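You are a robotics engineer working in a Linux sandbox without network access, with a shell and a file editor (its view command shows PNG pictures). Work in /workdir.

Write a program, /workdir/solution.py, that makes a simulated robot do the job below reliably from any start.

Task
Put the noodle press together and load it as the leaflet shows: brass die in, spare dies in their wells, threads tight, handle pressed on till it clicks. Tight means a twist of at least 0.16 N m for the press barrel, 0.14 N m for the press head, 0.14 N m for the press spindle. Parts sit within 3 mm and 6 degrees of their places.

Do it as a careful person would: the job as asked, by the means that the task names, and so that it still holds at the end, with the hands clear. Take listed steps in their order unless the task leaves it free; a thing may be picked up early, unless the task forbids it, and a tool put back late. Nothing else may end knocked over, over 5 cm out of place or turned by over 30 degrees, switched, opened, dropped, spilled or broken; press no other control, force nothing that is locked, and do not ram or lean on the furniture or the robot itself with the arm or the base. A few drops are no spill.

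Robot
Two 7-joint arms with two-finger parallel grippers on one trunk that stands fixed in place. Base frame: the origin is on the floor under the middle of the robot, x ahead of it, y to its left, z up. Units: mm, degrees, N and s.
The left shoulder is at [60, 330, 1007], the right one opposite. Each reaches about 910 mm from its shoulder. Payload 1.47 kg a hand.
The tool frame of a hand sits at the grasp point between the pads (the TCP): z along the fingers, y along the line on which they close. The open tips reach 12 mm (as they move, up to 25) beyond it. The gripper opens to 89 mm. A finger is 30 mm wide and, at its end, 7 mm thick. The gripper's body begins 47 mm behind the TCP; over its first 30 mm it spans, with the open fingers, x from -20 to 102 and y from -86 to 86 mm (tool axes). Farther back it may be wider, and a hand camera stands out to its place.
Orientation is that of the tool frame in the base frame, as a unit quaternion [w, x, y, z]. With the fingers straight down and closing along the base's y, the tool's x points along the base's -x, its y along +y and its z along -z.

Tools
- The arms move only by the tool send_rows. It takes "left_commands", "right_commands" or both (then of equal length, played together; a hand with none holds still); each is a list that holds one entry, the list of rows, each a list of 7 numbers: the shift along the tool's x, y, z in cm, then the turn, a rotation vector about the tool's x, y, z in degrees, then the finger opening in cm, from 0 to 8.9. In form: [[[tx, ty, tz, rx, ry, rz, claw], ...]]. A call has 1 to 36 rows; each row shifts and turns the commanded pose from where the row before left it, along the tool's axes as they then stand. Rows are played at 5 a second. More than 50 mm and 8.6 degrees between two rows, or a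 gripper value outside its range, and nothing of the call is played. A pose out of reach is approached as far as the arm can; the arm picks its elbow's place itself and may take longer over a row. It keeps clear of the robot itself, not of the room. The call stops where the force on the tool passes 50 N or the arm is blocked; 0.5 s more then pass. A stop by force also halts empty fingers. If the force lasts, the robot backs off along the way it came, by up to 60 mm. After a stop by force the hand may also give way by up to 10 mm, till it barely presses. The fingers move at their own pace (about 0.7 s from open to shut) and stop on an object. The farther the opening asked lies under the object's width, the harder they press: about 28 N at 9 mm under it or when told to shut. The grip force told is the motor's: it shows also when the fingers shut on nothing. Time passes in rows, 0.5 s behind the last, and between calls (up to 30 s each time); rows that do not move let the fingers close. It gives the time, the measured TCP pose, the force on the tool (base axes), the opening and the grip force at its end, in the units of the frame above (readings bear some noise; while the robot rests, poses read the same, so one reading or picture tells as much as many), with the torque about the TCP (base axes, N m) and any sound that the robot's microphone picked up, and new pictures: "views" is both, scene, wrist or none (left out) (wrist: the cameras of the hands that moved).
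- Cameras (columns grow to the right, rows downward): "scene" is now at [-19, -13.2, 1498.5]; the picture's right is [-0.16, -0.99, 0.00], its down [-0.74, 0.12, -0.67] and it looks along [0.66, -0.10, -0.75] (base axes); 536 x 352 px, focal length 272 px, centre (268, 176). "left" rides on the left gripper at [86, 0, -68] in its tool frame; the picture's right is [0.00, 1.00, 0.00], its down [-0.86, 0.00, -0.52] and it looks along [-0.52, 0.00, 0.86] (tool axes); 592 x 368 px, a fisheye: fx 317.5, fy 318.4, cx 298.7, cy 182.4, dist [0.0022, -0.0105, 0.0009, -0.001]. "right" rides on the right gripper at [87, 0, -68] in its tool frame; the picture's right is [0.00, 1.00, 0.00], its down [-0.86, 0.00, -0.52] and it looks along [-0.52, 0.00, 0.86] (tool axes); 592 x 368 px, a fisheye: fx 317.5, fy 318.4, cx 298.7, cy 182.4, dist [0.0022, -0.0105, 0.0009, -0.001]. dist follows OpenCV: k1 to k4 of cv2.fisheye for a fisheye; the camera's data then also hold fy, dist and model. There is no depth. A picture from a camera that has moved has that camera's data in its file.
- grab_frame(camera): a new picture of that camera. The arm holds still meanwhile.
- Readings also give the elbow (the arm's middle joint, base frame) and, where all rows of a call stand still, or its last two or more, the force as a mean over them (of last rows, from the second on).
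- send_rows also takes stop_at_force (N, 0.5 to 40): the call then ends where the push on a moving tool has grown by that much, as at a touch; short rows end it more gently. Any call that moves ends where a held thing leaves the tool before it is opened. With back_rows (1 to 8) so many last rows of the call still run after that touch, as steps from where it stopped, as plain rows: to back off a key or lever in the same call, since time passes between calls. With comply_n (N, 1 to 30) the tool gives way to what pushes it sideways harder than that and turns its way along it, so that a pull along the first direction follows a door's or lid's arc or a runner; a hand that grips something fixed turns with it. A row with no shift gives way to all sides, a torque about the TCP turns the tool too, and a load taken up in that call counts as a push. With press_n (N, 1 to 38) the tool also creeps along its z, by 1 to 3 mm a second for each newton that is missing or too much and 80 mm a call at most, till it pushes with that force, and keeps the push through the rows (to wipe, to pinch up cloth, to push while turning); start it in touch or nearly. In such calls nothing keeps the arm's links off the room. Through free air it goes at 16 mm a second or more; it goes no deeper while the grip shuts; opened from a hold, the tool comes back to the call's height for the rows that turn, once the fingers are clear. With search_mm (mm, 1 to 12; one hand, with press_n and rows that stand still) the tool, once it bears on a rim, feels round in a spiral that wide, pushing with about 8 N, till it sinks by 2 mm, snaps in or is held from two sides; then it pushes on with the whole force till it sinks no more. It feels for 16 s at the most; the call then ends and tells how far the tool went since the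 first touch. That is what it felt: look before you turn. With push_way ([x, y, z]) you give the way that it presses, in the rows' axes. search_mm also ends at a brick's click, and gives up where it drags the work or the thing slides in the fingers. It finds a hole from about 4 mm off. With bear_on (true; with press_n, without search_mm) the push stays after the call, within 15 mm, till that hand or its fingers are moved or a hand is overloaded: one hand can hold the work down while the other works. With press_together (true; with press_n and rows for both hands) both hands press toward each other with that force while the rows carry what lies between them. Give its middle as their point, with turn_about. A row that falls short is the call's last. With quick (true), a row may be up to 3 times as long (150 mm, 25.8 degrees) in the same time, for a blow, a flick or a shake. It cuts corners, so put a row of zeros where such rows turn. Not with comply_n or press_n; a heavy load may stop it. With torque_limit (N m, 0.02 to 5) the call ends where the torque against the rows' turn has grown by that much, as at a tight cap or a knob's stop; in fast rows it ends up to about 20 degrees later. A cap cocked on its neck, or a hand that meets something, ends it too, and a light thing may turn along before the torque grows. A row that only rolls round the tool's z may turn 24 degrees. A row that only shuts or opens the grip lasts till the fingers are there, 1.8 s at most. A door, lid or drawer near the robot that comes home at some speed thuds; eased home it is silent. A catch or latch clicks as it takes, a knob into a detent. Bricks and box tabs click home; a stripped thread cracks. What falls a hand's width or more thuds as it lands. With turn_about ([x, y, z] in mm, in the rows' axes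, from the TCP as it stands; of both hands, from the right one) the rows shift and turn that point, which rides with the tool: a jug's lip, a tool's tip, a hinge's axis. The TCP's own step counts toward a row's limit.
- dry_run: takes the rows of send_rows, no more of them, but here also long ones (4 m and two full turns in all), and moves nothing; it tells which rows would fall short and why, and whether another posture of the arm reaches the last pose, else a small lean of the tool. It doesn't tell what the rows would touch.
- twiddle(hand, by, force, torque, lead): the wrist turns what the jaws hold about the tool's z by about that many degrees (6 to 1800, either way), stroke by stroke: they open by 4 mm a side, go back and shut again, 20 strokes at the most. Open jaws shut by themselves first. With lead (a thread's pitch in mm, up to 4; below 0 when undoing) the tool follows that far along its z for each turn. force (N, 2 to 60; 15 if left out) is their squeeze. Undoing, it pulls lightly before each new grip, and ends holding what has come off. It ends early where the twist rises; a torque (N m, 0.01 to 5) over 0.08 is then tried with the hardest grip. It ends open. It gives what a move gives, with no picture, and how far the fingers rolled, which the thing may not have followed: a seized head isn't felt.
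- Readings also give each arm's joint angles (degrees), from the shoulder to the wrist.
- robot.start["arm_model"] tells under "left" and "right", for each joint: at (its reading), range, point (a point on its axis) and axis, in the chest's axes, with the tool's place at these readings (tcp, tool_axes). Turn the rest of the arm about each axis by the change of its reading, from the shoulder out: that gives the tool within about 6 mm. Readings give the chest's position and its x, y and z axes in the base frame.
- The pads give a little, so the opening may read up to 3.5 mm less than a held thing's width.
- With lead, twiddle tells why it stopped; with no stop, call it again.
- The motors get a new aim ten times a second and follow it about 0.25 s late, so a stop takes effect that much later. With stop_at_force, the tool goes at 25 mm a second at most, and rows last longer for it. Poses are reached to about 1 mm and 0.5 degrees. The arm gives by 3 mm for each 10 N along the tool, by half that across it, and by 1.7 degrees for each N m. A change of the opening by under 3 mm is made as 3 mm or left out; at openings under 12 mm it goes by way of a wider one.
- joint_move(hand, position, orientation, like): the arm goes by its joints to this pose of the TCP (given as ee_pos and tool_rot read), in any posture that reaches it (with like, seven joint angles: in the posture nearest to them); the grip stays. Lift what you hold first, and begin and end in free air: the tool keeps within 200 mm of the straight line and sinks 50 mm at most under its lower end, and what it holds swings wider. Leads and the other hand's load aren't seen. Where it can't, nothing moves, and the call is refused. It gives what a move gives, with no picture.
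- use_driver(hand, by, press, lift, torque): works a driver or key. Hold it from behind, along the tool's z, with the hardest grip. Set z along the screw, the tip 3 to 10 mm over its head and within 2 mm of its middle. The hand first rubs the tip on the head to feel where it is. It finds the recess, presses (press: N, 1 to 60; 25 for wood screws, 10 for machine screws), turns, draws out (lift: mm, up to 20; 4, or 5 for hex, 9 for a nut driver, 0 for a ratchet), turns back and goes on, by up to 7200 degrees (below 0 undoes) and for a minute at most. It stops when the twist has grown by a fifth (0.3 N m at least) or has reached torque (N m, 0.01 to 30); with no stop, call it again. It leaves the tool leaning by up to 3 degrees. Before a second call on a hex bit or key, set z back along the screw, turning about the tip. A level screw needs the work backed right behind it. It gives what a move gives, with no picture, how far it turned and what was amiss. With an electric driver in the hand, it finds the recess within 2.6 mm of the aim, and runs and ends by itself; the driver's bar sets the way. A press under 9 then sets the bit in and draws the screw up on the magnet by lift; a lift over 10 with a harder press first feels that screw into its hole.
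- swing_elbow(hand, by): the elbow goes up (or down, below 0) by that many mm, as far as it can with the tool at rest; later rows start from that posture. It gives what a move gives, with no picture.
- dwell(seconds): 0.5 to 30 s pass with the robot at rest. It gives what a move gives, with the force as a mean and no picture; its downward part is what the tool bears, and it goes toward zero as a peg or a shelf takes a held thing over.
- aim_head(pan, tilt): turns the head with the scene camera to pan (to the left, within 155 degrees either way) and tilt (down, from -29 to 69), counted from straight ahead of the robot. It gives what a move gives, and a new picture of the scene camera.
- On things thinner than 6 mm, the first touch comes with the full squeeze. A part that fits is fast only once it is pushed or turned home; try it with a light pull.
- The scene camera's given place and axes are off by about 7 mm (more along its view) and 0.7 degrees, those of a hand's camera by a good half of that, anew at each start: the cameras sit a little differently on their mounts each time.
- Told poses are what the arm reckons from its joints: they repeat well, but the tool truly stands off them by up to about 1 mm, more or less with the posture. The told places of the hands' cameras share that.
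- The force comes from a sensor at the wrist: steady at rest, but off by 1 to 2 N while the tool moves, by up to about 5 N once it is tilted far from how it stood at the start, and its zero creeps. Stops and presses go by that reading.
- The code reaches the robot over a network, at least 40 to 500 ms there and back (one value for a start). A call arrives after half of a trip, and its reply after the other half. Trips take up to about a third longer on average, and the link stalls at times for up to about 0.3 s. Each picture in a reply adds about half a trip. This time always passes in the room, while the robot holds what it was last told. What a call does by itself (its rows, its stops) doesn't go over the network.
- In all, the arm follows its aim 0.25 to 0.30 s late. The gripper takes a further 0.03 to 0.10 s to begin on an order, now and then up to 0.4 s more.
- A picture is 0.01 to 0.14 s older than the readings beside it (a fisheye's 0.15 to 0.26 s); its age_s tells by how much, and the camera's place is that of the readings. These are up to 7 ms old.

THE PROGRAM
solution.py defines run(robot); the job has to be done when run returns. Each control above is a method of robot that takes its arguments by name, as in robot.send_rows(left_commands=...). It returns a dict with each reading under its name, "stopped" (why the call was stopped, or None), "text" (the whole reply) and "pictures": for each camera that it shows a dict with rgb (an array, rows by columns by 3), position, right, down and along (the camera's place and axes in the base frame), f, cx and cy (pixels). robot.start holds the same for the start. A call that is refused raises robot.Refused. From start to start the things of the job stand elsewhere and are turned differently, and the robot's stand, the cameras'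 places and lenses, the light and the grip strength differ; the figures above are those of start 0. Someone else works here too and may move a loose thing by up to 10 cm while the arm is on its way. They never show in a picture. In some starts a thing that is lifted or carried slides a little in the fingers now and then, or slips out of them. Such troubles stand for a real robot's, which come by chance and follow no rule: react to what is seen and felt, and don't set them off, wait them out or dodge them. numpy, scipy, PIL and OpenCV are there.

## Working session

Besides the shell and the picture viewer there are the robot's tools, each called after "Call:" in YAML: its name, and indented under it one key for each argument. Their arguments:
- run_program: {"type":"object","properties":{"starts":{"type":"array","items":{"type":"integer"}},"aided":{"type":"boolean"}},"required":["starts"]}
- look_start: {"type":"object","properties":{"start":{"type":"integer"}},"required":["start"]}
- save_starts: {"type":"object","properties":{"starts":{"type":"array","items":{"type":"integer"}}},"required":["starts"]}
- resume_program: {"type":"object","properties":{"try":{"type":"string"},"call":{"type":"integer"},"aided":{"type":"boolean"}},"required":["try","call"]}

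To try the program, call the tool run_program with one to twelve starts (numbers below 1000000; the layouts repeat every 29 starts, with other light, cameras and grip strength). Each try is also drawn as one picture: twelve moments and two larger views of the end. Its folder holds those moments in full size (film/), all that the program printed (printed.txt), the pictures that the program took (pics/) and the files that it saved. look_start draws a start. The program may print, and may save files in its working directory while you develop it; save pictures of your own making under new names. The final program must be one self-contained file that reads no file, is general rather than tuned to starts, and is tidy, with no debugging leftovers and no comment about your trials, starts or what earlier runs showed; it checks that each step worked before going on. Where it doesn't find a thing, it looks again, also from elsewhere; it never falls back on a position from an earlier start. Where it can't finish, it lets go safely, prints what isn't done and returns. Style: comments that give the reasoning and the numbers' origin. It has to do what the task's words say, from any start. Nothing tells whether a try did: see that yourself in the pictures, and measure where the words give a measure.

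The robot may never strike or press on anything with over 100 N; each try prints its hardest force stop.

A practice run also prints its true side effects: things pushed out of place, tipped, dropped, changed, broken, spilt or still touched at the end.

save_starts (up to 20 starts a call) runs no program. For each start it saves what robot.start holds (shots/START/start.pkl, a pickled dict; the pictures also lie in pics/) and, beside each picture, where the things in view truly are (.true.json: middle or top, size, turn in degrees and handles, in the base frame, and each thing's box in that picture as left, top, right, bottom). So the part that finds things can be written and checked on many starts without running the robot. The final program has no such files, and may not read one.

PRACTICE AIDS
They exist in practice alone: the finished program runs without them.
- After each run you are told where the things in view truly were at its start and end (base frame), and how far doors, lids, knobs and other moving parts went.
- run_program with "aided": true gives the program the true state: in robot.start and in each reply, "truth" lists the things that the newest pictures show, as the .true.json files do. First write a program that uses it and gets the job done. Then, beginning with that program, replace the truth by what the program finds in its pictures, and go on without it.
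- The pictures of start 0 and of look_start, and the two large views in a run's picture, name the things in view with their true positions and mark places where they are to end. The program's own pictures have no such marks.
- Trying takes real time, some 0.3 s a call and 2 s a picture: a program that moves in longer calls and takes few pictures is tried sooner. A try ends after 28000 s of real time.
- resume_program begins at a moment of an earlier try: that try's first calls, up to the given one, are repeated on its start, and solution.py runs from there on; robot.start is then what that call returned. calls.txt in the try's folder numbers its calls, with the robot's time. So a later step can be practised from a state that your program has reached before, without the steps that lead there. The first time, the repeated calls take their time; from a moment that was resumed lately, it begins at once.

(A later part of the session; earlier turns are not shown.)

```bash
cd /workdir; cat src/b_arm.py
```

```text
class Arm:
    # By the arm model the wrist lies 247 mm behind the TCP and 76 mm off the tool's axis, and is
    # at most 649 mm from the shoulder.  The last 15 mm are slow and soft, so they are not used.
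    STRETCH = 634
    ROLL = 155      # the last joint turns 175 degrees either way from the arm's own plane

    def __init__(self, robot, side):
        self.robot, self.side = robot, side
        self.sign = 1 if side == "left" else -1
        start = robot.start
        self.shoulder = (np.array(start["chest position"]) + np.array(start["chest axes"]).T
                         @ start["arm_model"][side]["point"][0])
        self.mount = np.zeros(6)    # the camera's shift and turn against its told place
        self.hold = None
        self.heard = []
        self.take(start)
        self.gap = self.read("finger_gap")
        self.sync()

    def take(self, reply):
        self.reply = reply
        if reply.get("heard"):
            self.heard.append(str(reply["heard"]))

    def read(self, key):
        return np.array(self.reply[f"{self.side}_{key}"], float)

    def measured(self):
        w, x, y, z = self.read("tool_rot")
        return self.read("ee_pos"), Rotation.from_quat([x, y, z, w]).as_matrix()

    def sync(self):
        """Count further rows from the measured pose, which cancels the arm's sag."""
        self.aim = self.measured()

    def radial(self, point):
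        return bearing(point - self.shoulder)

    def now(self):
        p, axes = self.measured()
        heading = self.radial(p) + wrap(bearing(axes[:, 1]) + 90 - self.radial(p))
        return Pose(p, heading, np.degrees(np.arctan2(axes[2, 0], -axes[2, 2])))

    def reaches(self, pose):
        z = pose.axes[:, 2]
        wrist = pose.p - 247 * z - self.shoulder
        stretch = np.hypot(wrist @ z, np.linalg.norm(np.cross(wrist, z)) - 76)
        return stretch <= self.STRETCH and abs(pose.heading - self.radial(pose.p)) <= self.ROLL

    def play(self, poses, gap=None, rest=0, **options):
        """One row for each pose, then `rest` still rows.  Returns why it stopped, or None."""
        self.gap = self.gap if gap is None else gap
        rows, (p, axes) = [], self.aim
        for pose in poses:
            # The robot rounds shifts to 0.1 mm; rounding here keeps that from adding up.
            shift = np.round(axes.T @ (pose.p - p), 1)
            turn = np.round(rotvec(axes.T @ pose.axes), 2)
            rows.append([*(shift / 10).tolist(), *turn.tolist(), float(self.gap) / 10])
            p, axes = p + axes @ shift, axes @ turned(turn)
        rows += [[0.0] * 6 + [float(self.gap) / 10]] * rest
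        self.aim = p, axes
        for first in range(0, len(rows), 36):
            commands = {f"{self.side}_commands": [rows[first:first + 36]]}
            self.take(self.robot.send_rows(**commands, **options))
            if self.reply["stopped"]:
                self.sync()
                break
        return self.reply["stopped"]

    def aimed(self):
        p, axes = self.aim
        near = self.now().heading
        return Pose(p, near + wrap(bearing(axes[:, 1]) + 90 - near),
                    np.degrees(np.arctan2(axes[2, 0], -axes[2, 2])))

    @staticmethod
    def between(ways, step):
        """Poses along `ways` that are at most `step` mm and 7.5 degrees apart."""
        poses = []
        for a, b in zip(ways, ways[1:]):
            angle = np.hypot(b.heading - a.heading, b.lean - a.lean)
            count = int(np.ceil(max(np.linalg.norm(b.p - a.p) / step, angle / 7.5, 1e-6)))
            poses += [a.toward(b, (i + 1) / count) for i in range(count)]
        return poses

    def move(self, *ways, step=35, rest=1, **options):
        return self.play(self.between([self.aimed(), *ways], step), rest=rest, **options)

    def go(self, *ways, **options):
        """A move through free air, which has to arrive."""
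        stopped = self.move(*ways, **options)
        off = np.linalg.norm(self.measured()[0] - ways[-1].p)
        self.sync()
        if stopped or off > 6:
            raise Trouble(f"the {self.side} hand did not arrive ({stopped or f'{off:.0f} mm off'})")

    def settle(self, pose):
        """Take out what the last move left, down to the joints' dead band."""
        for _ in range(2):
            self.sync()
            if np.linalg.norm(self.aim[0] - pose.p) > 0.5:
                self.move(pose)

    def grip(self, gap):
        self.play([], gap=gap, rest=3)
        return float(self.read("finger_gap"))

    def unwind(self, pose):
        """Go by the joints, into the posture with the elbow up and the last joint mid-range."""
        x, y, z, w = Rotation.from_matrix(pose.axes).as_quat().tolist()
        radial = float(self.radial(pose.p))
        like = [-self.sign * radial, 35, 0, 90, 0, 55, self.sign * (pose.heading - radial)]
        self.take(self.robot.joint_move(hand=self.side, position=pose.p.tolist(),
                                        orientation=[w, x, y, z], like=[float(a) for a in like]))
        self.sync()

    def twist(self, axis):
        """Torque on the tool about the upright line through `axis`."""
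        lever = (self.read("ee_pos") - axis) / 1000
        return self.read("torque")[2] + np.cross(lever, self.read("mean force"))[2]

    def look(self, tag=""):
        return View(self, self.robot.grab_frame(camera=self.side)["pictures"][self.side])


def hand_balls(gap):
    """The hand as balls (x, y, z, radius) in tool axes: fingers, links, body, camera, wrist."""
    half, end = gap / 2, tip(gap)
    side = [(x, half + r, end - back, r) for x in (-11.5, 0, 11.5)
            for back, r in ((3.5, 3.5), (14, 6), (26, 6), (38, 7))]
    side += [(0, half + 18, end - 55, 15), (0, max(half + 32, 46), -54, 16)]
    side += [(0, 26, z, r) for z, r in ((-76, 30), (-105, 34), (-130, 37))]
    side += [(-45, 10, -92, 14), (-45, 10, -112, 14), (0, 14, -172, 40)]
    middle = [(93, 0, -82, 21), (60, 0, -110, 14), (0, 0, -205, 48), (0, 0, -255, 70)]
    return np.array(side + [(x, -y, z, r) for x, y, z, r in side] + middle, float)


def load_balls(hold):
    """A held part as balls in tool axes."""
    part, (ahead, left, up) = PARTS[hold.name], tool(0, hold.lean)
    if hold.name == "handle":
        return np.array([[*(hold.foot + 10 * up + s * ahead), 11] for s in range(-46, 47, 23)])
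    ring = [(part.radius - 5) * (c * ahead + s * left) for c, s, _ in map(unit, range(0, 360, 45))]
    return np.array([[*(hold.foot + h * up + r), 5] for r in ring for h in (5, part.height - 5)])


class Bench:
    """What is known of the table: the things on it and how far the press has grown."""

    def __init__(self):
        self.table = 735.0      # only the first guess; the fit on the stand measures it
        self.axis = None        # x, y of the stand's middle
        self.yaw = 0.0          # of the stand's own x
        self.loose = {}         # part -> x, y, and the direction of the handle's bar
        self.holder = None
        self.leaflet = None     # the ends of its lower front edge, right one first
        self.done = []

    def point(self, xy, height=0.0):
        return np.array([xy[0], xy[1], self.table + height])

    def target(self, name, height):
        x, y = WELLS.get(name, (0, 0))
        return self.point(self.axis, height) + x * unit(self.yaw) + y * unit(self.yaw + 90)

    def posts(self, skip):
        """Everything round as upright cylinders (x, y, radius, foot, top)."""
        posts = [(*self.axis, 42, 0, 52), (*self.axis, 28, 0, 60)] if self.axis is not None else []
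        for name in self.done:
            part = PARTS[name]
            radius = BAR if name == "handle" else part.radius
            posts.append((*self.target(name, 0)[:2], radius, part.home, part.home + part.height))
        for name, (x, y, way) in self.loose.items():
            part = PARTS[name]
            if name != skip:
                posts += [(*((x, y) + along * unit(way)[:2]), part.radius, 0, part.height)
                          for along in (range(-46, 47, 23) if name == "handle" else [0])]
        if self.holder is not None and skip != "spindle":
            posts.append((*self.holder, HOLDER[0], 0, HOLDER[1]))
        return np.array(posts).reshape(-1, 5)

    def clearance(self, pose, balls, skip=None):
        """The least distance from these balls to anything on the table but `skip`."""
        centre, radius = pose.p + balls[:, :3] @ pose.axes.T, balls[:, 3]
        height, posts = centre[:, 2] - self.table, self.posts(skip)
        beside = np.linalg.norm(centre[:, None, :2] - posts[:, :2], axis=2) - posts[:, 2]
        over = np.maximum(height[:, None] - posts[:, 4], posts[:, 3] - height[:, None])
        if self.axis is not None:
            local = np.abs((centre - self.point(self.axis)) @ turned(self.yaw * UP))
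            beside = np.c_[beside, (local[:, :2] - PLATE[:2]).max(1)]
            over = np.c_[over, height - PLATE[2] - 4]
        gaps = np.where((beside > 0) & (over > 0), np.hypot(beside, over), np.maximum(beside, over))
        if self.leaflet is not None:
            # The card is a tent, 265 mm high, whose front leans back by 20 degrees.
            a, b = map(self.point, self.leaflet)
            way = bearing(b - a)
            along, front = (centre - a) @ unit(way), (centre - a) @ unit(way + 90)
            gaps = np.c_[gaps, np.max([0.94 * front + 0.34 * height, -along,
                                       along - np.linalg.norm(b - a), height - 265], axis=0)]
        # The wrist's bulk is no concern for the table, but the low camera and the links are.
        upper = radius > 10
        return min((gaps.min(1, initial=999) - radius).min(), (height - radius)[upper].min(initial=999))
```

```bash
cd /workdir; cat src/d_job.py; cat src/dev_truth.py src/dev_aided.py
```

```text
class Plan(NamedTuple):
    arm: Arm
    hold: Hold
    take: float         # heading at the pick
    opening: float
    put: float          # heading at the press
    sweep: float        # how far the hand turns there, clockwise from `put`


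class Job:
    CARRY = 110         # over the barrel, the tallest loose thing, wherever it has been put

    def __init__(self, robot):
        self.bench = Bench()
        self.arms = [Arm(robot, "left"), Arm(robot, "right")]
        self.eyes = Eyes(self.bench)
        self.twists = {}
        self.busy = None

    # ---- moving about ----

    def home(self, arm):
        return Pose(self.bench.point((540, arm.sign * 420), 240), 0.0, 20.0)

    def use(self, arm):
        """Only one arm is over the work at a time."""
        if self.busy not in (None, arm):
            self.park(self.busy)
        self.busy = arm

    def park(self, arm):
        self.travel(arm, self.home(arm))
        if np.abs(arm.read("joint angles")[[2, 4]]).max() > 40:
            arm.unwind(self.home(arm))

    def travel(self, arm, goal, gap=None):
        """Up, across and down, as low as clears everything."""
        balls = hand_balls(max(arm.gap, gap or 0) if arm.hold is None else PARTS[arm.hold.name].width)
        if arm.hold is not None:
            balls = np.vstack([balls, load_balls(arm.hold)])
        skip = arm.hold and arm.hold.name
        start = arm.now()

        def raised(pose, height):
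            lowest = (pose.p[2] + balls[:, :3] @ pose.axes[2] - balls[:, 3]).min()
            pose = pose.moved(max(0, self.bench.table + height - lowest) * UP)
            for _ in range(40):     # the reach shrinks with height: draw in as far as needed
                if arm.reaches(pose):
                    break
                pose = pose.moved(-5 * unit(arm.radial(pose.p)))
            return pose

        def room(pose):
            return self.bench.clearance(pose, balls, skip)

        for height in range(self.CARRY, 330, 20):
            up, over = raised(start, height), raised(goal, height)
            legs = [([start, up], min(15, room(start) - 2)), ([up, over], 18),
                    ([over, goal], min(15, room(goal) - 2))]
            if all(room(pose) >= need for ways, need in legs for pose in arm.between(ways, 15)):
                ways = [way for way, last in zip((up, over, goal), (start, up, over))
                        if way is goal or np.abs(np.r_[way.p - last.p, way.heading - last.heading,
                                                       way.lean - last.lean]).max() > 1]
                return arm.go(*ways, gap=gap, rest=2)
        raise Trouble(f"no free way for the {arm.side} hand")

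    def viewpoint(self, arm, point, distance, swing=0, lean=20):
        """A pose that has `point` a little above the middle of the picture, off the fingers."""
        for more in range(0, 50, 5):
            heading = arm.radial(point) + swing
            axes = tool(heading, lean + more)
            camera = point - distance * axes @ (-0.45, 0, 0.89)
            pose = Pose(camera - axes @ (86, 0, -68), heading, lean + more)
            if arm.reaches(pose) and self.bench.clearance(pose, hand_balls(89)) > 20:
                return pose
        return None

    # ---- finding things ----

    def survey(self):
        """Both cameras look down on their halves of the table."""
        views = []
        for arm in self.arms:
            self.use(arm)
            for y in (350, 190, 30):
                pose = Pose(self.bench.point((600, arm.sign * y - 50), 265), 0.0, 38.0)
                self.travel(arm, pose, gap=89)
                views.append(arm.look("survey"))
        self.eyes.scan(views)

    def calibrate(self, arm):
        """Views of the stand from several sides and heights fix the camera's true mounting."""
        self.use(arm)
        views = []
        for distance, swing, lean in ((300, 0, 15), (240, 60, 25), (220, 20, 45), (215, 0, 15), (240, -60, 25)):
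            pose = self.viewpoint(arm, self.bench.point(self.bench.axis, 10), distance, swing, lean)
            if pose is not None:
                self.travel(arm, pose, gap=60)
                views.append(arm.look("calibrate"))
        self.eyes.calibrate(arm, views)

    # ---- planning ----

    def put_headings(self, arm, hold):
        """(cost, first heading, sweep) for the work at the press, or None."""
        part, bench = PARTS[hold.name], self.bench
        balls = hand_balls(part.width + 12)
        radial = arm.radial(bench.target(hold.name, 0))
        if hold.name in WELLS:
            # The wrist has to lean away from the tall press, so the camera's side faces outward.
            outward = radial + wrap(bench.yaw + 90 * np.sign(WELLS[hold.name][1]) - radial)
            options = [(abs(off) / 5, outward + off, 0) for off in range(-50, 51, 10)]
        elif part.pitch:
            options = [((120 - sweep) / 8, radial + sweep / 2, sweep) for sweep in (120, 100, 80)]
        elif hold.name == "handle":
            options = [(0, radial + 52, 104)]   # a square comes round every 90 degrees
        else:
            options = [(abs(off) / 5, radial + off, 0) for off in (0, 20, -20)]
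        for option in sorted(options):
            _, first, sweep = option
            poses = [hold.pose(bench.target(hold.name, height), first - turn)
                     for turn in {0, sweep / 2, sweep} for height in (part.rest, part.rim + 20)]
            # The fingers are meant to come close to the press; the rest of the hand is not.
            if all(arm.reaches(pose) and bench.clearance(pose, balls[balls[:, 3] > 10], hold.name) > 12
                   and (hold.name not in WELLS or bench.clearance(pose, balls[balls[:, 2] < 15], hold.name) > 3)
                   for pose in poses):
                return option
        return None

    def take_headings(self, arm, hold, near):
        """(cost, heading, opening) for the pick, or None.  Headings close to `near` are liked."""
        part, (x, y, way) = PARTS[hold.name], self.bench.loose[hold.name]
        foot = self.bench.point((x, y))
        radial = arm.radial(foot)
        if hold.name == "handle":
            # Jaws that close askew swing the bar into line, which lets a far one be reached.
            options = [(abs(skew) + abs(heading + skew - radial) / 20, heading + skew,
                        min(89, 46 + 0.9 * abs(skew)))
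                       for heading in (radial + wrap(way - radial), radial + wrap(way + 180 - radial))
                       for skew in range(-40, 41, 10)]
        else:
            options = [(abs(off - near) / 8, radial + off, part.width + 16) for off in range(-150, 151, 10)]
        best = None
        for cost, heading, opening in sorted(options):
            if best is not None and cost >= best[0]:
                break
            pose = hold.pose(foot, heading)
            poses = [pose, pose.moved((part.height - part.low + 15) * UP)]
            if all(map(arm.reaches, poses)):
                room = min(self.bench.clearance(at, hand_balls(opening), hold.name) for at in poses)
                cost += 2 * max(0, 14 - room)
                if room > 3 and (best is None or cost < best[0]):
                    best = cost, heading, opening
        return best

    def plan(self, name):
        """The hand, lean and headings that serve both at the pick and at the press.  The far
        places are only reached with a leaning tool, and a part keeps its lean in the hand."""
        best = (np.inf, None)
        for arm in self.arms:
            across = max(0, -arm.sign * (self.bench.loose[name][1] - self.bench.axis[1]))
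            for size in range(10, 56, 3):
                cost = size + across / 10
                if cost >= best[0]:
                    break
                hold = Hold.planned(name, -size if name in WELLS else size)
                put = self.put_headings(arm, hold)
                if put is None:
                    continue
                near = put[1] - arm.radial(self.bench.target(name, 0)) if name in WELLS else 0
                take = self.take_headings(arm, hold, near)
                if take is not None and cost + put[0] + take[0] < best[0]:
                    best = cost + put[0] + take[0], Plan(arm, hold, *take[1:], *put[1:])
        if best[1] is None:
            raise Trouble(f"no way to grip the {name}")
        return best[1]

    # ---- picking and placing ----

    def pick(self, name):
        part, bench = PARTS[name], self.bench
        arm = self.plan(name).arm
        self.use(arm)
        pose = self.viewpoint(arm, bench.point(bench.loose[name]), 260)
        self.travel(arm, pose, gap=89)
        self.eyes.scan([arm.look("find " + name)])
        plan = self.plan(name)
        arm = plan.arm
        self.use(arm)
        rise = (part.height - part.low + 15) * UP
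        self.travel(arm, plan.hold.pose(bench.point(bench.loose[name]), plan.take).moved(rise), gap=plan.opening)
        self.eyes.locate(arm.look("hover " + name), name)
        pose = plan.hold.pose(bench.point(bench.loose[name]), plan.take)
        if arm.move(pose.moved(rise * 0.8), pose, step=5, stop_at_force=6):
            raise Trouble(f"the fingers met something on their way down to the {name}")
        arm.settle(pose)
        # Rigid parts get the full squeeze.  Dough dents from 7 N; 5 mm under its width is 3 N.
        width = arm.grip(part.width - 5 if name == "dough" else 0)
        note("gripped", arm, name, width)
        arm.look("gripped " + name)
        p, axes = arm.measured()
        foot = axes.T @ (bench.point(bench.loose[name]) - p)
        arm.hold = Hold(name, arm.now().lean, foot * (1, 0, 1))
        arm.go(pose.moved(max(rise[2], HOLDER[1] + 10 if name == "spindle" else 0) * UP), step=8, rest=2)
        note("lifted", arm, name)
        arm.look("lifted " + name)
        del bench.loose[name]
        return plan

    def bring(self, plan):
        """Carry the part to just over its opening, checking both on the way."""
        arm, name, bench = plan.arm, plan.hold.name, self.bench
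        part = PARTS[name]
        back = 0 if name in WELLS else 45
        self.travel(arm, arm.hold.pose(bench.target(name, part.rim + 25), plan.put).moved(-back * unit(plan.put)))
        view = arm.look("bring " + name)
        self.eyes.refit(view)
        arm.hold = self.eyes.in_hand(view, arm.hold)
        arm.go(*(arm.hold.pose(bench.target(name, part.rim + over), plan.put) for over in (18, 6)), step=20, rest=2)
        arm.settle(arm.hold.pose(bench.target(name, part.rim + 6), plan.put))
        arm.look("over " + name)

    def foot_height(self, arm):
        p, axes = arm.measured()
        return (p + axes @ arm.hold.foot)[2] - self.bench.table

    def lower(self, plan, height, force=4):
        """Let the part down until it touches or its foot is at `height`; tells where it is."""
        arm = plan.arm
        goal = arm.hold.pose(self.bench.target(plan.hold.name, height), arm.aimed().heading)
        arm.move(goal, step=1.5, stop_at_force=force)
        note("lowered", arm, plan.hold.name, self.foot_height(arm))
        return self.foot_height(arm)

    def let_go(self, arm):
        name, part = arm.hold.name, PARTS[arm.hold.name]
        arm.grip(part.width + 12)
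        arm.hold = None
        arm.sync()
        arm.go(arm.now().moved((part.height - part.low + 12) * UP), step=12, rest=2)
        arm.look("done " + name)

    def set_in(self, name):
        part = PARTS[name]
        plan = self.pick(name)
        self.bring(plan)
        height = self.lower(plan, part.rest - (3 if name in WELLS else 0))
        self.let_go(plan.arm)

    # ---- threads ----

    def arc(self, arm, height, headings, pitch=0):
        """Poses that turn the held part about the press's axis and follow its thread down."""
        return [arm.hold.pose(self.bench.target("", height - pitch * (headings[0] - heading) / 360), heading)
                for heading in headings[1:]]

    @staticmethod
    def spaced(first, last, step):
        return np.linspace(first, last, int(np.ceil(abs(last - first) / step)) + 1)

    def regrip(self, plan, height):
        """Open, swing back to the start of a stroke and close; tells the torque reading's zero."""
        arm = plan.arm
        arm.grip(PARTS[plan.hold.name].width + 12)
        arm.sync()
        arm.play(self.arc(arm, height, self.spaced(arm.now().heading, plan.put + 0.01, 7.5)), rest=2)
        arm.sync()
        zero = arm.twist(self.bench.target("", 0))
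        arm.move(arm.hold.pose(self.bench.target("", height), plan.put), rest=0, gap=arm.gap)
        arm.grip(0)
        return zero

    def screw_on(self, name):
        part = PARTS[name]
        plan = self.pick(name)
        arm = plan.arm
        self.bring(plan)
        height = self.lower(plan, part.rest - 5) - 1.5
        turned_by = 0
        while turned_by < 360 * (part.rest - part.home) / part.pitch + 400:
            headings = self.spaced(plan.put, plan.put - plan.sweep, 7)
            stopped = arm.play(self.arc(arm, height, headings, part.pitch), torque_limit=0.13)
            angle = plan.put - arm.now().heading
            turned_by += angle
            height -= part.pitch * angle / 360
            note("stroke", arm, name, turned_by, self.foot_height(arm), height)
            zero = self.regrip(plan, height)
            note("regrip", arm, name, zero)
            if stopped and turned_by > 360:
                break
        twists = []
        for heading in self.spaced(plan.put, plan.put - 70, 5)[1:]:
            arm.play(self.arc(arm, height, [0, heading]), rest=3)
            twists.append(arm.twist(self.bench.target("", 0)) - zero)
            if twists[-1] > 1.9 * part.tight:
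                break
        note("tight", arm, name, np.round(twists, 3))
        self.twists[name] = max(twists)
        self.let_go(arm)

    # ---- handle ----

    def fit_handle(self, name):
        part = PARTS[name]
        plan = self.pick(name)
        arm = plan.arm
        self.bring(plan)
        height = self.lower(plan, part.rest - 4, force=3)
        for heading in self.spaced(plan.put, plan.put - plan.sweep, 4)[1:]:
            if self.foot_height(arm) < height - 1.5 or height < part.rim - 6:
                break
            arm.play(self.arc(arm, height - 3, [0, heading]), rest=2)
            note("feel", arm, name, self.foot_height(arm), arm.twist(self.bench.target("", 0)))
        self.lower(plan, part.rest - 4, force=6)
        self.let_go(arm)
        self.click(plan)

    def click(self, plan):
        """The pads slide on the hub at about 20 N, so the shut fingertips push on its top."""
        arm = plan.arm
        top = self.bench.target("", PARTS["handle"].rest + PARTS["handle"].height)
        heading = arm.radial(top)
        for lean in range(8, 50, 2):    # leaning, they touch with their low edge
            pose = Pose(top - tool(heading, lean) @ (-14, 0, tip(0)), heading, lean)
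            if arm.reaches(pose.moved(15 * UP)):
                break
        arm.go(pose.moved(12 * UP), gap=0, rest=3)
        arm.move(pose.moved(-6 * UP), step=1.5, stop_at_force=4)
        note("touch", arm, "handle", arm.now().p - pose.p)
        for _ in range(14):
            force = arm.read("mean force" if f"{arm.side}_mean force" in arm.reply else "contact_force")
            arm.move(arm.aimed().moved(force * (0.3, 0.3, 0) - 3 * UP), rest=3)
            note("push", arm, "handle")
            if any("snap" in sound for sound in arm.heard) or arm.read("mean force")[2] > 40:
                break
        arm.move(pose.moved(15 * UP), step=10)
        arm.sync()

    # ---- the whole job ----

    def work(self):
        for arm in self.arms:
            arm.unwind(self.home(arm))
        self.survey()
        for arm in self.arms[::-1]:
            self.calibrate(arm)
        for name, part in PARTS.items():
            step = self.screw_on if part.pitch else self.fit_handle if name == "handle" else self.set_in
            for attempt in range(4):
                try:
                    step(name)
                    break
                except Trouble as trouble:
                    print(f"{name}: {trouble}")
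                    arm = self.busy
                    note("trouble", arm, name)
                    arm.look("trouble " + name)
                    if arm.hold is not None and arm.read("finger_gap") > 15:
                        return
                    arm.hold = None
                    arm.sync()
                    arm.move(arm.now().moved(30 * UP), gap=70, rest=4)
                    arm.look("after " + name)
                    self.eyes.scan([])
                    if TRUE[name]["tilt"] > 10 or abs(TRUE[name]["foot_top_z"][0] - 735) > 3:
                        return
            self.bench.done.append(name)
        pose = self.viewpoint(self.busy, self.bench.target("", 60), 330)
        if pose:
            self.travel(self.busy, pose, gap=89)
            self.busy.look("end")
        self.park(self.busy)


def run(robot):
    Job(robot).work()
class Eyes:
    def __init__(self, bench):
        self.bench = bench

    def scan(self, views):
        b = self.bench
        for n, t in TRUE.items():
            c = np.array(t["centre"])
            if n in PARTS and n not in b.done:
                if n in b.loose and np.hypot(*(c[:2] - b.loose[n][:2])) > 3: print("MOVED", n, b.loose[n], c)
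                b.loose[n] = np.array([c[0], c[1], t["yaw"]])
            if n == "spindle" and b.holder is None: b.holder = c[:2]
            if n == "stand": b.axis, b.yaw = c[:2], t["yaw"] + 90
            if n == "leaflet":
                way = t["yaw"] + 180
                b.leaflet = [(c + 96.5 * unit(way + 90) + s * 210 * unit(way))[:2] for s in (-1, 1)]

    def calibrate(self, arm, views): pass

    def locate(self, view, name): self.scan([])

    def refit(self, view):
        t = TRUE["stand"]
        self.bench.axis, self.bench.yaw = np.array(t["centre"][:2]), t["yaw"] + 90

    def in_hand(self, view, hold):
        t = view.truth.get(hold.name)
        if t is None: raise Trouble("held part not seen")
        p, axes = view.arm.measured()
        foot = axes.T @ (np.array(t["centre"]) - p) - PARTS[hold.name].height / 2 * tool(0, hold.lean)[2]
        if np.linalg.norm(foot - hold.foot) > 15: raise Trouble("dropped")
        if np.linalg.norm(foot - hold.foot) > 2:
            print("SLID", foot - hold.foot)
            return hold._replace(foot=foot * (1, 0, 1))
        return hold
import pickle
LOG = open("log.txt", "w", buffering=1)
np.set_printoptions(suppress=True, precision=2, linewidth=200)
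LONG = {"stand": "noodle press stand", "barrel": "press barrel", "dough": "dough roll", "piston": "press piston",
        "head": "press head", "spindle": "press spindle", "handle": "press handle"}
SHORT = {v: k for k, v in LONG.items()}
TRUE = {}
COUNT = [0]


class View:
    def __init__(self, arm, pic):
        self.arm, self.pic = arm, pic


def _look(self, tag=""):
    r = self.robot.grab_frame(camera=self.side)
    pic = r["pictures"][self.side]
    truth = {SHORT.get(t["name"], t["name"]): t for t in r.get("truth", [])}
    TRUE.update(truth)
    COUNT[0] += 1
    f = f"v{COUNT[0]:03d}_{self.side[0]}_{tag.replace(' ', '_')}"
    cv2.imwrite(f + ".png", pic["rgb"][..., ::-1])
    pickle.dump(dict(pic={k: v for k, v in pic.items() if k != "rgb"}, truth=truth, known=dict(TRUE), side=self.side, tag=tag,
                     tcp=self.measured(), gap=float(self.read("finger_gap")), hold=self.hold and tuple(self.hold),
                     done=list(JOB[0].bench.done), mount=self.mount), open(f + ".pkl", "wb"))
    name = tag.partition(" ")[2]
    if name in truth:
        t = truth[name]
        extra = ""
        if self.hold is not None:
            p, axes = self.measured()
            c = p + axes @ (self.hold.foot + PARTS[name].height / 2 * tool(0, self.hold.lean)[2])
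            extra = f"true-believed {np.array(t['centre']) - c}"
        print(f"   {f} TRUE {t['centre']} yaw {t['yaw']} tilt {t['tilt']} {t['foot_top_z']} {extra}", file=LOG)
    v = View(self, pic)
    v.truth = truth
    return v


Arm.look = _look
JOB = []
_init = Job.__init__


def _job_init(self, robot):
    JOB.append(self)
    TRUE.update({SHORT.get(t["name"], t["name"]): t for t in robot.start.get("truth", [])})
    _init(self, robot)


Job.__init__ = _job_init


def note(tag, arm, name, *more):
    r = arm.reply
    print(f"{tag} {name} t{r['t']:.0f} {arm.side[0]} h{arm.now().heading:.0f} l{arm.now().lean:.0f} d{arm.measured()[0] - arm.aim[0]} "
          f"F{arm.read('contact_force')} Tz{arm.read('torque')[2]} g{arm.read('finger_gap')}/{arm.read('finger_force')}",
          *[np.round(m, 3) for m in more], (r["stopped"] or "")[:70], r.get("heard") or "", file=LOG)
```

```bash
cd /workdir; cat dev/core.py
```

```text
from dataclasses import dataclass
from typing import NamedTuple
import cv2, pickle, glob, time
import numpy as np
from scipy.optimize import least_squares
from scipy.spatial.transform import Rotation
np.set_printoptions(suppress=True, precision=2, linewidth=200)
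src=open('/workdir/src_old1/a_head.py').read(); exec(src)


class Spot(NamedTuple):
    foot: np.ndarray
    way: float = 0.0
    tilt: float = 0.0

    @property
    def axes(self):
        c, s = np.cos(np.radians(self.tilt)), np.sin(np.radians(self.tilt))
        return np.column_stack([c * unit(self.way) - s * UP, unit(self.way + 90), s * unit(self.way) + c * UP])


def tube(outer, low, high, inner=0, x=0, y=0):
    return [x, y, low, x, y, high, outer, inner]


DIE = [tube(23, 0, 18)]
SHAPES = {name: np.array(tubes, float) for name, tubes in {
    "stand": [tube(42, 44, 52, 20), tube(28, 52, 60, 24), tube(27, 10, 16, 24.5, -12, 70.7), tube(27, 10, 16, 24.5, -12, -70.7)],
    "holder": [tube(20, 0, 5), tube(14.5, 5, 20, 6)],
    "brass die": DIE, "black die": DIE, "silver die": DIE,
    "barrel": [tube(32, 0, 9, 28), tube(27, 9, 90, 24)],
    "dough": [tube(21.3, 0, 44)],
    "piston": [tube(23, 0, 24)],
    "head": [tube(31, 0, 14), tube(17, 14, 32), tube(9, 32, 33, 6)],
    "spindle": [tube(5.3, 0, 48), tube(11, 48, 64), tube(4.5, 64, 76)],
    "handle": [tube(13, 0, 20), [18, 0, 10, 56, 0, 10, 9.5, 0], [-18, 0, 10, -56, 0, 10, 9.5, 0]],
}.items()}
LABEL = (-57.9, -44.5, 38.5)
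PLATE = (61.5, 101.7, 10.0)


def solids(name, spot):
    tubes = SHAPES[name].copy()
    tubes[:, :6] = (spot.foot + tubes[:, :6].reshape(-1, 3) @ spot.axes.T).reshape(-1, 6)
    return tubes


def hidden(points, eye, tubes):
    length = np.linalg.norm(tubes[:, 3:6] - tubes[:, :3], axis=1)
    axis = (tubes[:, 3:6] - tubes[:, :3]) / length[:, None]
    start, ray = points[:, None] - tubes[:, :3], (eye - points)[:, None]
    h, dh = (start * axis).sum(2), (ray * axis).sum(2) + 1e-9
    start, ray = start - h[..., None] * axis, ray - dh[..., None] * axis
    first, last = np.sort(np.clip([(0.3 - h) / dh, (length - 0.3 - h) / dh], 0, 1), axis=0)
    a, b, c = (ray * ray).sum(2) + 1e-9, (start * ray).sum(2), (start * start).sum(2)
    near, enter, leave = (np.sqrt(np.abs(c + 2 * b * t + a * t * t)) for t in (np.clip(-b / a, first, last), first, last))
    return ((last > first) & (near < tubes[:, 6] - 0.3) & (np.maximum(enter, leave) > tubes[:, 7] + 0.3)).any(1)


def outline(name, eye, spacing=3.0):
    """In the thing's own axes."""
    points, tangents = [], []

    def line(a, b):
        a, b = np.array(a, float), np.array(b, float)
        count = max(1, int(np.linalg.norm(b - a) / spacing))
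        points.append(a + (b - a) * (np.arange(count)[:, None] + 0.5) / count)
        tangents.append(np.tile((b - a) / np.linalg.norm(b - a), (count, 1)))

    for *ends, outer, inner in SHAPES[name]:
        a, b = np.reshape(ends, (2, 3))
        axis = (b - a) / np.linalg.norm(b - a)
        front = eye - a - (eye - a) @ axis * axis
        distance = np.linalg.norm(front) + 1e-9
        front = front / distance
        side = np.cross(axis, front)
        for end in (a, b):
            for radius in (outer, inner)[:1 + (inner > 0)]:
                angle = np.linspace(0, 2 * np.pi, int(2 * np.pi * radius / spacing), endpoint=False)[:, None]
                points.append(end + radius * (np.cos(angle) * front + np.sin(angle) * side))
                tangents.append(np.cos(angle) * side - np.sin(angle) * front)
        if distance > outer:
            c = outer / distance
            for s in (-1, 1):
                flank = outer * (c * front + s * np.sqrt(1 - c * c) * side)
                line(a + flank, b + flank)
    if name == "stand":
        x, y, top = PLATE
        corners = np.array([(x, y), (-x, y), (-x, -y), (x, -y), (x, y)])
        for a, b in zip(corners, corners[1:]):
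            z = 0 if (eye[:2] - a) @ (a + b) > 0 else top
            line((*a, z), (*b, z))
        near, far, y = LABEL
        corners = [(far, y), (near, y), (near, -y), (far, -y), (far, y)]
        for a, b in zip(corners, corners[1:]):
            line((*a, top), (*b, top))
    points, tangents = np.vstack(points), np.vstack(tangents)
    seen = ~hidden(points, eye, SHAPES[name])
    return points[seen], tangents[seen]


OPPONENT = np.array([[1 / 3, 1 / 3, 1 / 3], [1.2, -1.2, 0], [0.4, 0.4, -0.8]], np.float32)


class View:
    def __init__(self, picture, tcp, axes, gap, mount):
        self.picture, self.tcp, self.axes, self.gap = picture, tcp, axes, gap
        self.rgb = picture["rgb"].astype(np.float32)
        self.colour = self.rgb @ OPPONENT.T
        self.fields = {}
        half, end = gap / 2, tip(gap)
        side = [(half + 0.5, half + 8, end - 14, 19), (half + 0.5, half + 15, end - 34, 19),
                (half + 3, half + 36, end - 58, 22), (0, 70, end - 85, 26)]
        self.fingers = np.array([[*(tcp + axes @ (0, s * a, z)), *(tcp + axes @ (0, s * b, z)), r, -1]
                                 for a, b, z, r in side for s in (-1, 1)])
        self.mounted(mount)

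    def mounted(self, mount):
        told = np.column_stack([self.picture[k] for k in ("right", "down", "along")])
        self.eye, self.frame = self.picture["position"] + told @ mount[:3], told @ turned(mount[3:])

    def project(self, points):
        p = self.picture
        x, y, z = ((points - self.eye) @ self.frame).T
        r = np.hypot(x, y) + 1e-9
        angle = np.arctan2(r, z)
        bent = angle * np.polyval([*p["dist"][::-1], 1], np.minimum(angle, 1.3) ** 2) / r
        return p["cx"] + p["f"] * bent * x + 1j * (p["cy"] + p["fy"] * bent * y)

    def inside(self, pixels, margin=4):
        rows, columns = self.rgb.shape[:2]
        return (np.abs(pixels.real - columns / 2) < columns / 2 - margin) & (np.abs(pixels.imag - rows / 2) < rows / 2 - margin)

    @staticmethod
    def sample(image, pixels):
        return cv2.remap(image, np.float32(pixels.real), np.float32(pixels.imag), cv2.INTER_LINEAR)

    def field(self, blur):
        if blur not in self.fields:
            smooth = cv2.GaussianBlur(self.colour, (0, 0), blur)
            dy, dx = np.gradient(smooth, axis=(0, 1))
            square = ((dx + 1j * dy) ** 2).sum(2)
            faint = (0.04 * (smooth[..., 0] + 30) / blur) ** 2
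            square /= (dx * dx + dy * dy).sum(2) + faint
            self.fields[blur] = np.dstack([square.real, square.imag]).astype(np.float32)
        return self.fields[blur]

    def edges(self, name, spot, others=(), spacing=3.0):
        axes = spot.axes
        points, tangents = outline(name, (self.eye - spot.foot) @ axes, spacing)
        world = spot.foot + points @ axes.T
        pixels = self.project(world)
        along = self.project(world + 0.1 * tangents @ axes.T) - pixels
        seen = self.inside(pixels) & ~hidden(world, self.eye, np.vstack([self.fingers, *others]))
        return points[seen], pixels[seen], 1j * along[seen] / np.abs(along[seen]), len(points)

    def match(self, name, spot, shifts, blur, others=(), spacing=4.0):
        points, pixels, normals, total = self.edges(name, spot, others, spacing)
        if not len(points):
            return np.zeros(len(shifts)), 0.0
        world = spot.foot + points @ spot.axes.T
        slope = np.array([self.project(world + step) - pixels for step in np.eye(3)])
        found = self.sample(self.field(blur), pixels + shifts @ slope)
        return (found[..., 0] @ (normals ** 2).real + found[..., 1] @ (normals ** 2).imag) / total, len(points) / total

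    def snap(self, name, spot, reach, others=()):
        """Each edge point of the model with the strongest edge of the picture across it."""
        points, pixels, normals, _ = self.edges(name, spot, others, 2.0)
        if not len(points):
            return points, pixels, normals
        steps = np.arange(-reach - 1, reach + 1.01, 0.5)
        smooth = cv2.GaussianBlur(self.colour, (0, 0), 0.7)
        across = pixels[:, None] + steps * normals[:, None]
        profile = sum(self.sample(smooth, across + 1j * normals[:, None] * side) for side in (-1.2, 0, 1.2)) / 3
        strength = np.linalg.norm(np.gradient(profile, axis=1), axis=2) / (profile[..., 0].mean(1, keepdims=True) + 30)
        peak = np.zeros(strength.shape, bool)
        peak[:, 1:-1] = (strength[:, 1:-1] >= strength[:, :-2]) & (strength[:, 1:-1] > strength[:, 2:])
        weight = peak * np.minimum(strength, 0.08) * np.exp(-0.5 * (steps / (0.7 * reach)) ** 2)
        best = np.clip(weight.argmax(1), 1, len(steps) - 2)
        a, b, c = (strength[np.arange(len(best)), best + k] for k in (-1, 0, 1))
        offset = steps[best] + 0.25 * (a - c) / np.minimum(a - 2 * b + c, -1e-9)
        good = (weight.max(1) > 0) & (b > 0.012)
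        return points[good], (pixels + offset * normals)[good], normals[good]


def fit(scene, start, spread, reaches=(6, 4, 2.5, 2)):
    """scene(x) -> [(view, name, spot, others)]"""
    x = start = np.array(start, float)
    for reach in reaches:
        found = [view.snap(name, spot, reach, others) for view, name, spot, others in scene(x)]

        def misses(x):
            return np.concatenate([((view.project(spot.foot + points @ spot.axes.T) - pixels) * normals.conj()).real
                                   for (view, _, spot, _), (points, pixels, normals) in zip(scene(x), found)] + [(x - start) / spread])
        result = least_squares(misses, x, loss="cauchy", f_scale=reach / 4, x_scale=np.array(spread, float), max_nfev=15)
        x = result.x
    return x, result.fun


A0=np.array([[0,-0.8557,-0.5175],[1,0,0],[0,-0.5175,0.8557]])
def load(f, mount=np.zeros(6)):
    d = pickle.load(open(f, 'rb')); pic = dict(d['pic']); pic['rgb'] = cv2.imread(f[:-3] + 'png')[..., ::-1]
    told = np.column_stack([pic[k] for k in ("right", "down", "along")]); axes = told @ A0.T
    pic['position'] = d['tcp'][0] + axes @ (86.3, 0, -67.4)
    v = View(pic, d['tcp'][0], axes, d['gap'], mount); v.d = d; v.f = f
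    return v

def draw(v, items, sc=2, crop=None):
    im = cv2.resize(np.ascontiguousarray(v.picture['rgb'][..., ::-1]), None, fx=sc, fy=sc, interpolation=cv2.INTER_CUBIC)
    allp=[]
    for name, spot, others in items:
        for u in v.edges(name, spot, others)[1]:
            cv2.circle(im, (int(round((u.real + .5) * sc - .5)), int(round((u.imag + .5) * sc - .5))), 1, (255, 255, 0), -1); allp.append(u)
    if crop:
        c=np.mean(allp)*sc if allp else 300+200j; im=cv2.copyMakeBorder(im,crop,crop,crop,crop,0); im=im[int(c.imag)+crop//2:int(c.imag)+crop//2+crop,int(c.real)+crop//2:int(c.real)+crop//2+crop].copy()
    cv2.putText(im, v.f[-36:-4], (3, 13), 0, .45, (0, 0, 0), 3); cv2.putText(im, v.f[-36:-4], (3, 13), 0, .45, (0, 255, 255), 1)
    return im

def sheet(ims, cols, out='/tmp/m.png'):
    ims=list(ims)
    while len(ims) % cols: ims.append(0 * ims[0])
    cv2.imwrite(out, np.vstack([np.hstack(ims[i:i + cols]) for i in range(0, len(ims), cols)]))

def true_spot(t, name):
    h = 60 if name == 'stand' else PARTS[name].height
    return Spot(np.array(t['centre']) - h / 2 * UP, t['yaw'] + (90 if name == 'stand' else 0))
```

```bash
cd /workdir; ls runs/025_start0 | tr '\n' ' '; cat dev/mont.py; cat dev/geo4.py; python3 dev/mont.py /tmp/m.png 3 1 runs/025_start0/v00[1-6]*.png
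```

```text
calls.txt film film.png log.txt pics printed.txt solution.py v001_l_survey.pkl v001_l_survey.png v002_l_survey.pkl v002_l_survey.png v003_l_survey.pkl v003_l_survey.png v004_r_survey.pkl v004_r_survey.png v005_r_survey.pkl v005_r_survey.png v006_r_survey.pkl v006_r_survey.png v007_r_calibrate.pkl v007_r_calibrate.png v008_r_calibrate.pkl v008_r_calibrate.png v009_r_calibrate.pkl v009_r_calibrate.png v010_r_calibrate.pkl v010_r_calibrate.png v011_r_calibrate.pkl v011_r_calibrate.png v012_l_calibrate.pkl v012_l_calibrate.png v013_l_calibrate.pkl v013_l_calibrate.png v014_l_calibrate.pkl v014_l_calibrate.png v015_l_calibrate.pkl v015_l_calibrate.png v016_l_calibrate.pkl v016_l_calibrate.png v017_l_find_brass_die.pkl v017_l_find_brass_die.png v018_l_hover_brass_die.pkl v018_l_hover_brass_die.png v019_l_gripped_brass_die.pkl v019_l_gripped_brass_die.png v020_l_lifted_brass_die.pkl v020_l_lifted_brass_die.png v021_l_bring_brass_die.pkl v021_l_bring_brass_die.png v022_l_over_brass_die.pkl v022_l_over_brass_die.png v023_l_done_brass_die.pkl v023_l_done_brass_die.png v024_l_find_barrel.pkl v024_l_find_barrel.png v025_l_hover_barrel.pkl v025_l_hover_barrel.png v026_l_gripped_barrel.pkl v026_l_gripped_barrel.png v027_l_lifted_barrel.pkl v027_l_lifted_barrel.png v028_l_bring_barrel.pkl v028_l_bring_barrel.png v029_l_over_barrel.pkl v029_l_over_barrel.png v030_l_done_barrel.pkl v030_l_done_barrel.png v031_r_find_dough.pkl v031_r_find_dough.png v032_r_hover_dough.pkl v032_r_hover_dough.png v033_r_gripped_dough.pkl v033_r_gripped_dough.png v034_r_lifted_dough.pkl v034_r_lifted_dough.png v035_r_bring_dough.pkl v035_r_bring_dough.png v036_r_over_dough.pkl v036_r_over_dough.png v037_r_done_dough.pkl v037_r_done_dough.png v038_r_find_piston.pkl v038_r_find_piston.png v039_r_hover_piston.pkl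 v039_r_hover_piston.png v040_r_gripped_piston.pkl v040_r_gripped_piston.png v041_r_lifted_piston.pkl v041_r_lifted_piston.png v042_r_bring_piston.pkl v042_r_bring_piston.png v043_r_over_piston.pkl v043_r_over_piston.png v044_r_done_piston.pkl v044_r_done_piston.png v045_l_find_head.pkl v045_l_find_head.png v046_l_hover_head.pkl v046_l_hover_head.png v047_l_gripped_head.pkl v047_l_gripped_head.png v048_l_lifted_head.pkl v048_l_lifted_head.png v049_l_bring_head.pkl v049_l_bring_head.png v050_l_over_head.pkl v050_l_over_head.png v051_l_done_head.pkl v051_l_done_head.png v052_r_find_spindle.pkl v052_r_find_spindle.png v053_r_hover_spindle.pkl v053_r_hover_spindle.png v054_r_gripped_spindle.pkl v054_r_gripped_spindle.png v055_r_lifted_spindle.pkl v055_r_lifted_spindle.png v056_r_bring_spindle.pkl v056_r_bring_spindle.png v057_r_over_spindle.pkl v057_r_over_spindle.png v058_r_done_spindle.pkl v058_r_done_spindle.png v059_r_find_handle.pkl v059_r_find_handle.png v060_r_hover_handle.pkl v060_r_hover_handle.png v061_r_gripped_handle.pkl v061_r_gripped_handle.png v062_r_lifted_handle.pkl v062_r_lifted_handle.png v063_r_bring_handle.pkl v063_r_bring_handle.png v064_r_over_handle.pkl v064_r_over_handle.png v065_r_done_handle.pkl v065_r_done_handle.png v066_l_find_black_die.pkl v066_l_find_black_die.png v067_l_hover_black_die.pkl v067_l_hover_black_die.png v068_l_gripped_black_die.pkl v068_l_gripped_black_die.png v069_l_lifted_black_die.pkl v069_l_lifted_black_die.png v070_l_bring_black_die.pkl v070_l_bring_black_die.png v071_l_over_black_die.pkl v071_l_over_black_die.png v072_l_done_black_die.pkl v072_l_done_black_die.png v073_l_trouble_silver_die.pkl v073_l_trouble_silver_die.png v074_l_after_silver_die.pkl v074_l_after_silver_die.png v075_r_find_silver_die.pkl v075_r_find_silver_die.png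 v076_r_hover_silver_die.pkl v076_r_hover_silver_die.png v077_r_gripped_silver_die.pkl v077_r_gripped_silver_die.png v078_r_lifted_silver_die.pkl v078_r_lifted_silver_die.png v079_r_trouble_silver_die.pkl v079_r_trouble_silver_die.png import sys,cv2,numpy as np
# usage: mont.py out cols scale [crop=x0,y0,x1,y1] [rot] files...
a=sys.argv[1:]; out=a[0]; cols=int(a[1]); sc=float(a[2]); fs=a[3:]; crop=None; rot=False
if fs[0].startswith('crop='): crop=list(map(int,fs[0][5:].split(','))); fs=fs[1:]
if fs[0]=='rot': rot=True; fs=fs[1:]
ims=[]
for f in fs:
    i=cv2.imread(f)
    if crop: i=i[crop[1]:crop[3],crop[0]:crop[2]]
    if rot: i=i[::-1,::-1]
    i=cv2.resize(i,None,fx=sc,fy=sc,interpolation=cv2.INTER_CUBIC if sc>1 else cv2.INTER_AREA)
    cv2.putText(i,f[-34:],(3,13),0,0.45,(0,0,0),3); cv2.putText(i,f[-34:],(3,13),0,0.45,(0,255,255),1); ims.append(i)
H=max(i.shape[0] for i in ims);W=max(i.shape[1] for i in ims)
ims=[cv2.copyMakeBorder(i,0,H-i.shape[0],0,W-i.shape[1],0) for i in ims]
while len(ims)%cols: ims.append(np.zeros((H,W,3),np.uint8))
cv2.imwrite(out,np.vstack([np.hstack(ims[i:i+cols]) for i in range(0,len(ims),cols)]))
from core import *
import core
from scipy.sparse import lil_matrix
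G=dict(a=61.5,b=101.7,h=10,z0=0,lx0=-57.9,lx1=-44.5,ly=38.5,lz=10,wx=-12,wy=70.7,wri=24.5,wro=25.5,wz=14,fr=40,fz=52,nro=28,nri=24,nz=60,sr=20,sz=46,
       px=-14.5,py=0,pz=-.5,ty=7,tz=0,sy=9.5,sz2=-17)
keys=list(G); g0=np.array([G[k] for k in keys],float)
prior=np.array([{'px':.7,'py':.5,'h':.5,'lz':.3,'z0':1}.get(k,3) for k in keys])
def model(g,eye):
    g=dict(zip(keys,g)); P=[];T=[];K=[]
    def line(p,q,k,n=30):
        t=np.linspace(.06,.94,n)[:,None]; P.append(np.array(p)+t*(np.array(q)-p)); T.append(0*t+(np.array(q)-p)); K.extend([k]*n)
    a,b=g['a'],g['b']; cs=[(a,b),(-a,b),(-a,-b),(a,-b)]
    for (p,q,nrm) in zip(cs,cs[1:]+cs[:1],[(0,1),(-1,0),(0,-1),(1,0)]):
        near=(eye[:2]-np.sign(p)*(61.5,101.7))@nrm>0; z=g['z0'] if near else g['h']; line((*p,z),(*q,z),'pb' if near else 'pt',50)
    cs=[(g['lx1'],g['ly']),(g['lx0'],g['ly']),(g['lx0'],-g['ly']),(g['lx1'],-g['ly'])]
    for p,q in zip(cs,cs[1:]+cs[:1]): line((*p,g['lz']),(*q,g['lz']),'lab',25 if p[0]==q[0] else 6)
    an=np.linspace(0,2*np.pi,50,endpoint=False)
    def ring(cx,cy,r,z,k): P.append(np.c_[cx+r*np.cos(an),cy+r*np.sin(an),z+0*an]); T.append(np.c_[-np.sin(an),np.cos(an),0*an]); K.extend([k]*len(an))
    for s in (1,-1): ring(g['wx'],s*g['wy'],g['wro'],g['wz'],'wo')
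    ring(0,0,g['fr'],g['fz'],'fl'); ring(0,0,g['nro'],g['nz'],'no'); ring(0,0,g['nri'],g['nz'],'ni'); ring(0,0,g['sr'],g['sz'],'se')
    T=np.vstack(T); return np.vstack(P),T/np.linalg.norm(T,axis=1)[:,None],np.array(K)
def fing(g,gap):
    g=dict(zip(keys,g)); P=[];T=[];K=[]; h,t=gap/2,tip(gap)
    for s in (-1,1):
        for k,p,q,n in (('far',(g['px'],g['py'],-33),(g['px'],g['py'],-3),14),('end',(-12,g['py'],g['pz']),(12,g['py'],g['pz']),14),('tip',(15,3,g['tz']),(15,6,g['tz']),6),
                      ('o1',(15,g['ty'],-2),(15,g['ty'],-15),8),('o2',(15,g['sy'],-20),(15,g['sy'],-35),8)):
            p,q=((np.array(v)+(0,h,t))*(1,s,1) for v in (p,q)); P.append(np.linspace(p,q,n)); T.append(np.tile((q-p)/np.linalg.norm(q-p),(n,1))); K+=[k]*n
    return np.vstack(P),np.vstack(T),np.array(K)
def snap(v,W,T,ok,reach):
    px=v.project(W); n=v.project(W+.1*T)-px; n=1j*n/np.abs(n); ok=ok&v.inside(px)
    steps=np.arange(-reach-1,reach+1.01,.5); smooth=cv2.GaussianBlur(v.colour,(0,0),.7); across=px[:,None]+steps*n[:,None]
    prof=sum(v.sample(smooth,across+1j*n[:,None]*s) for s in (-1.2,0,1.2))/3
    st=np.linalg.norm(np.gradient(prof,axis=1),axis=2)/(prof[...,0].mean(1,keepdims=True)+30)
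    pk=np.zeros(st.shape,bool); pk[:,1:-1]=(st[:,1:-1]>=st[:,:-2])&(st[:,1:-1]>st[:,2:])
    w=pk*np.minimum(st,.08)*np.exp(-.5*(steps/(.7*reach))**2); b=np.clip(w.argmax(1),1,len(steps)-2)
    A,B,C=(st[np.arange(len(b)),b+k] for k in (-1,0,1)); off=steps[b]+.25*(A-C)/np.minimum(A-2*B+C,-1e-9)
    return ok&(w.max(1)>0)&(B>.012),px+off*n,n
runs=['016_start0','016_start25','025_start0','025_start18','025_start21']
V=[]; x=[g0]
for i,run in enumerate(runs):
    for j,side in enumerate('rl'):
        for f in sorted(glob.glob(f'../runs/{run}/v*_{side}_calibrate.pkl')+glob.glob(f'../runs/{run}/v*_{side}_survey.pkl')): V.append((load(f),2*i+j))
        t=true_spot(V[-1][0].d['known']['stand'],'stand'); x.append(np.r_[t.foot[:2],t.way,np.zeros(6)])
x=np.concatenate(x); x0=x.copy(); N=len(keys)
def cam(x,c): return x[N+9*c:N+9*c+9]
def world(x,c,P): p=cam(x,c); return np.array([p[0],p[1],735])+P@Spot(0,p[2]).axes.T
for it,reach in enumerate([14,10,7,4,3,2,2]):
    obs=[]
    for v,c in V:
        p=cam(x,c); v.mounted(p[3:]); eye=(v.eye-(p[0],p[1],735))@Spot(0,p[2]).axes
        P,T,K=model(x[:N],eye); W=world(x,c,P); g=dict(zip(keys,x))
        ok=~hidden(P,eye,np.array([tube(g['fr'],g['fz']-6,g['fz'],g['sr']),tube(g['nro'],g['fz'],g['nz'],g['nri'])],float))&~hidden(W,v.eye,v.fingers)
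        if reach>5: ok&=np.isin(K,['pb','pt','lab'])
        o=[eye,K,*snap(v,W,T@Spot(0,p[2]).axes.T,ok,reach)]
        P,T,K=fing(x[:N],v.gap); o+=[K,*snap(v,v.tcp+P@v.axes.T,T@v.axes.T,np.full(len(P),v.gap<65),reach)]
        obs.append(o)
    def res(x):
        out=[]
        for (v,c),(eye,K,ok,q,n,K2,ok2,q2,n2) in zip(V,obs):
            v.mounted(cam(x,c)[3:]); out.append(((v.project(world(x,c,model(x[:N],eye)[0]))-q)*n.conj()).real[ok])
            out.append(((v.project(v.tcp+fing(x[:N],v.gap)[0]@v.axes.T)-q2)*n2.conj()).real[ok2])
        return np.concatenate(out)
    W0=np.r_[1/prior*(30 if reach>5 else 3),np.tile([0,0,0,1.5,1.5,.8,10,10,10],len(runs)*2)]
    owner=np.concatenate([np.full(o[2].sum()+o[6].sum(),c) for (v,c),o in zip(V,obs)])
    for k in range(3):
        r=res(x); J=np.zeros((len(r),len(x)))
        for i in range(N): d=x.copy(); d[i]+=.01; J[:,i]=(res(d)-r)/.01
        for i in range(9):
            d=x.copy(); d[N+i::9]+=.01; J[np.arange(len(r)),N+9*owner+i]=(res(d)-r)/.01
        w=1/(1+(r/(reach/4))**2); x=x-np.linalg.solve((J.T*w)@J+np.diag(W0**2+1e-6),(J.T*w)@r+W0**2*(x-x0))
    print(reach,np.median(np.abs(res(x))).round(3))
print({k:round(float(v),2) for k,v in zip(keys,x)})
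r=res(x); KK=np.concatenate([np.r_[o[1][o[2]],o[5][o[6]]] for o in obs]); print({str(k):(int((KK==k).sum()),float(np.median(np.abs(r[KK==k])).round(2))) for k in np.unique(KK)})
M={}
for c in range(len(runs)*2): print(runs[c//2],'rl'[c%2],cam(x,c)[:3]-cam(x0,c)[:3],cam(x,c)[3:]); M[runs[c//2],'rl'[c%2]]=cam(x,c)[3:]
pickle.dump(M,open('mounts.pkl','wb'))
i=0
for (v,c),o in zip(V,obs):
    i+=o[2].sum(); n=o[6].sum(); rr=r[i:i+n]; i+=n
    if n and c in (0,1,2,6):
        K=o[5][o[6]]; side=(np.arange(len(o[6]))<len(o[6])/2)[o[6]]
        print(c,v.gap,np.round(v.axes.T@(v.picture['position']-v.tcp),1),[np.array([np.median(rr[(K==k)&(side==s)]) for k in ('far','end','tip','o1','o2')]) for s in (1,0)])
```

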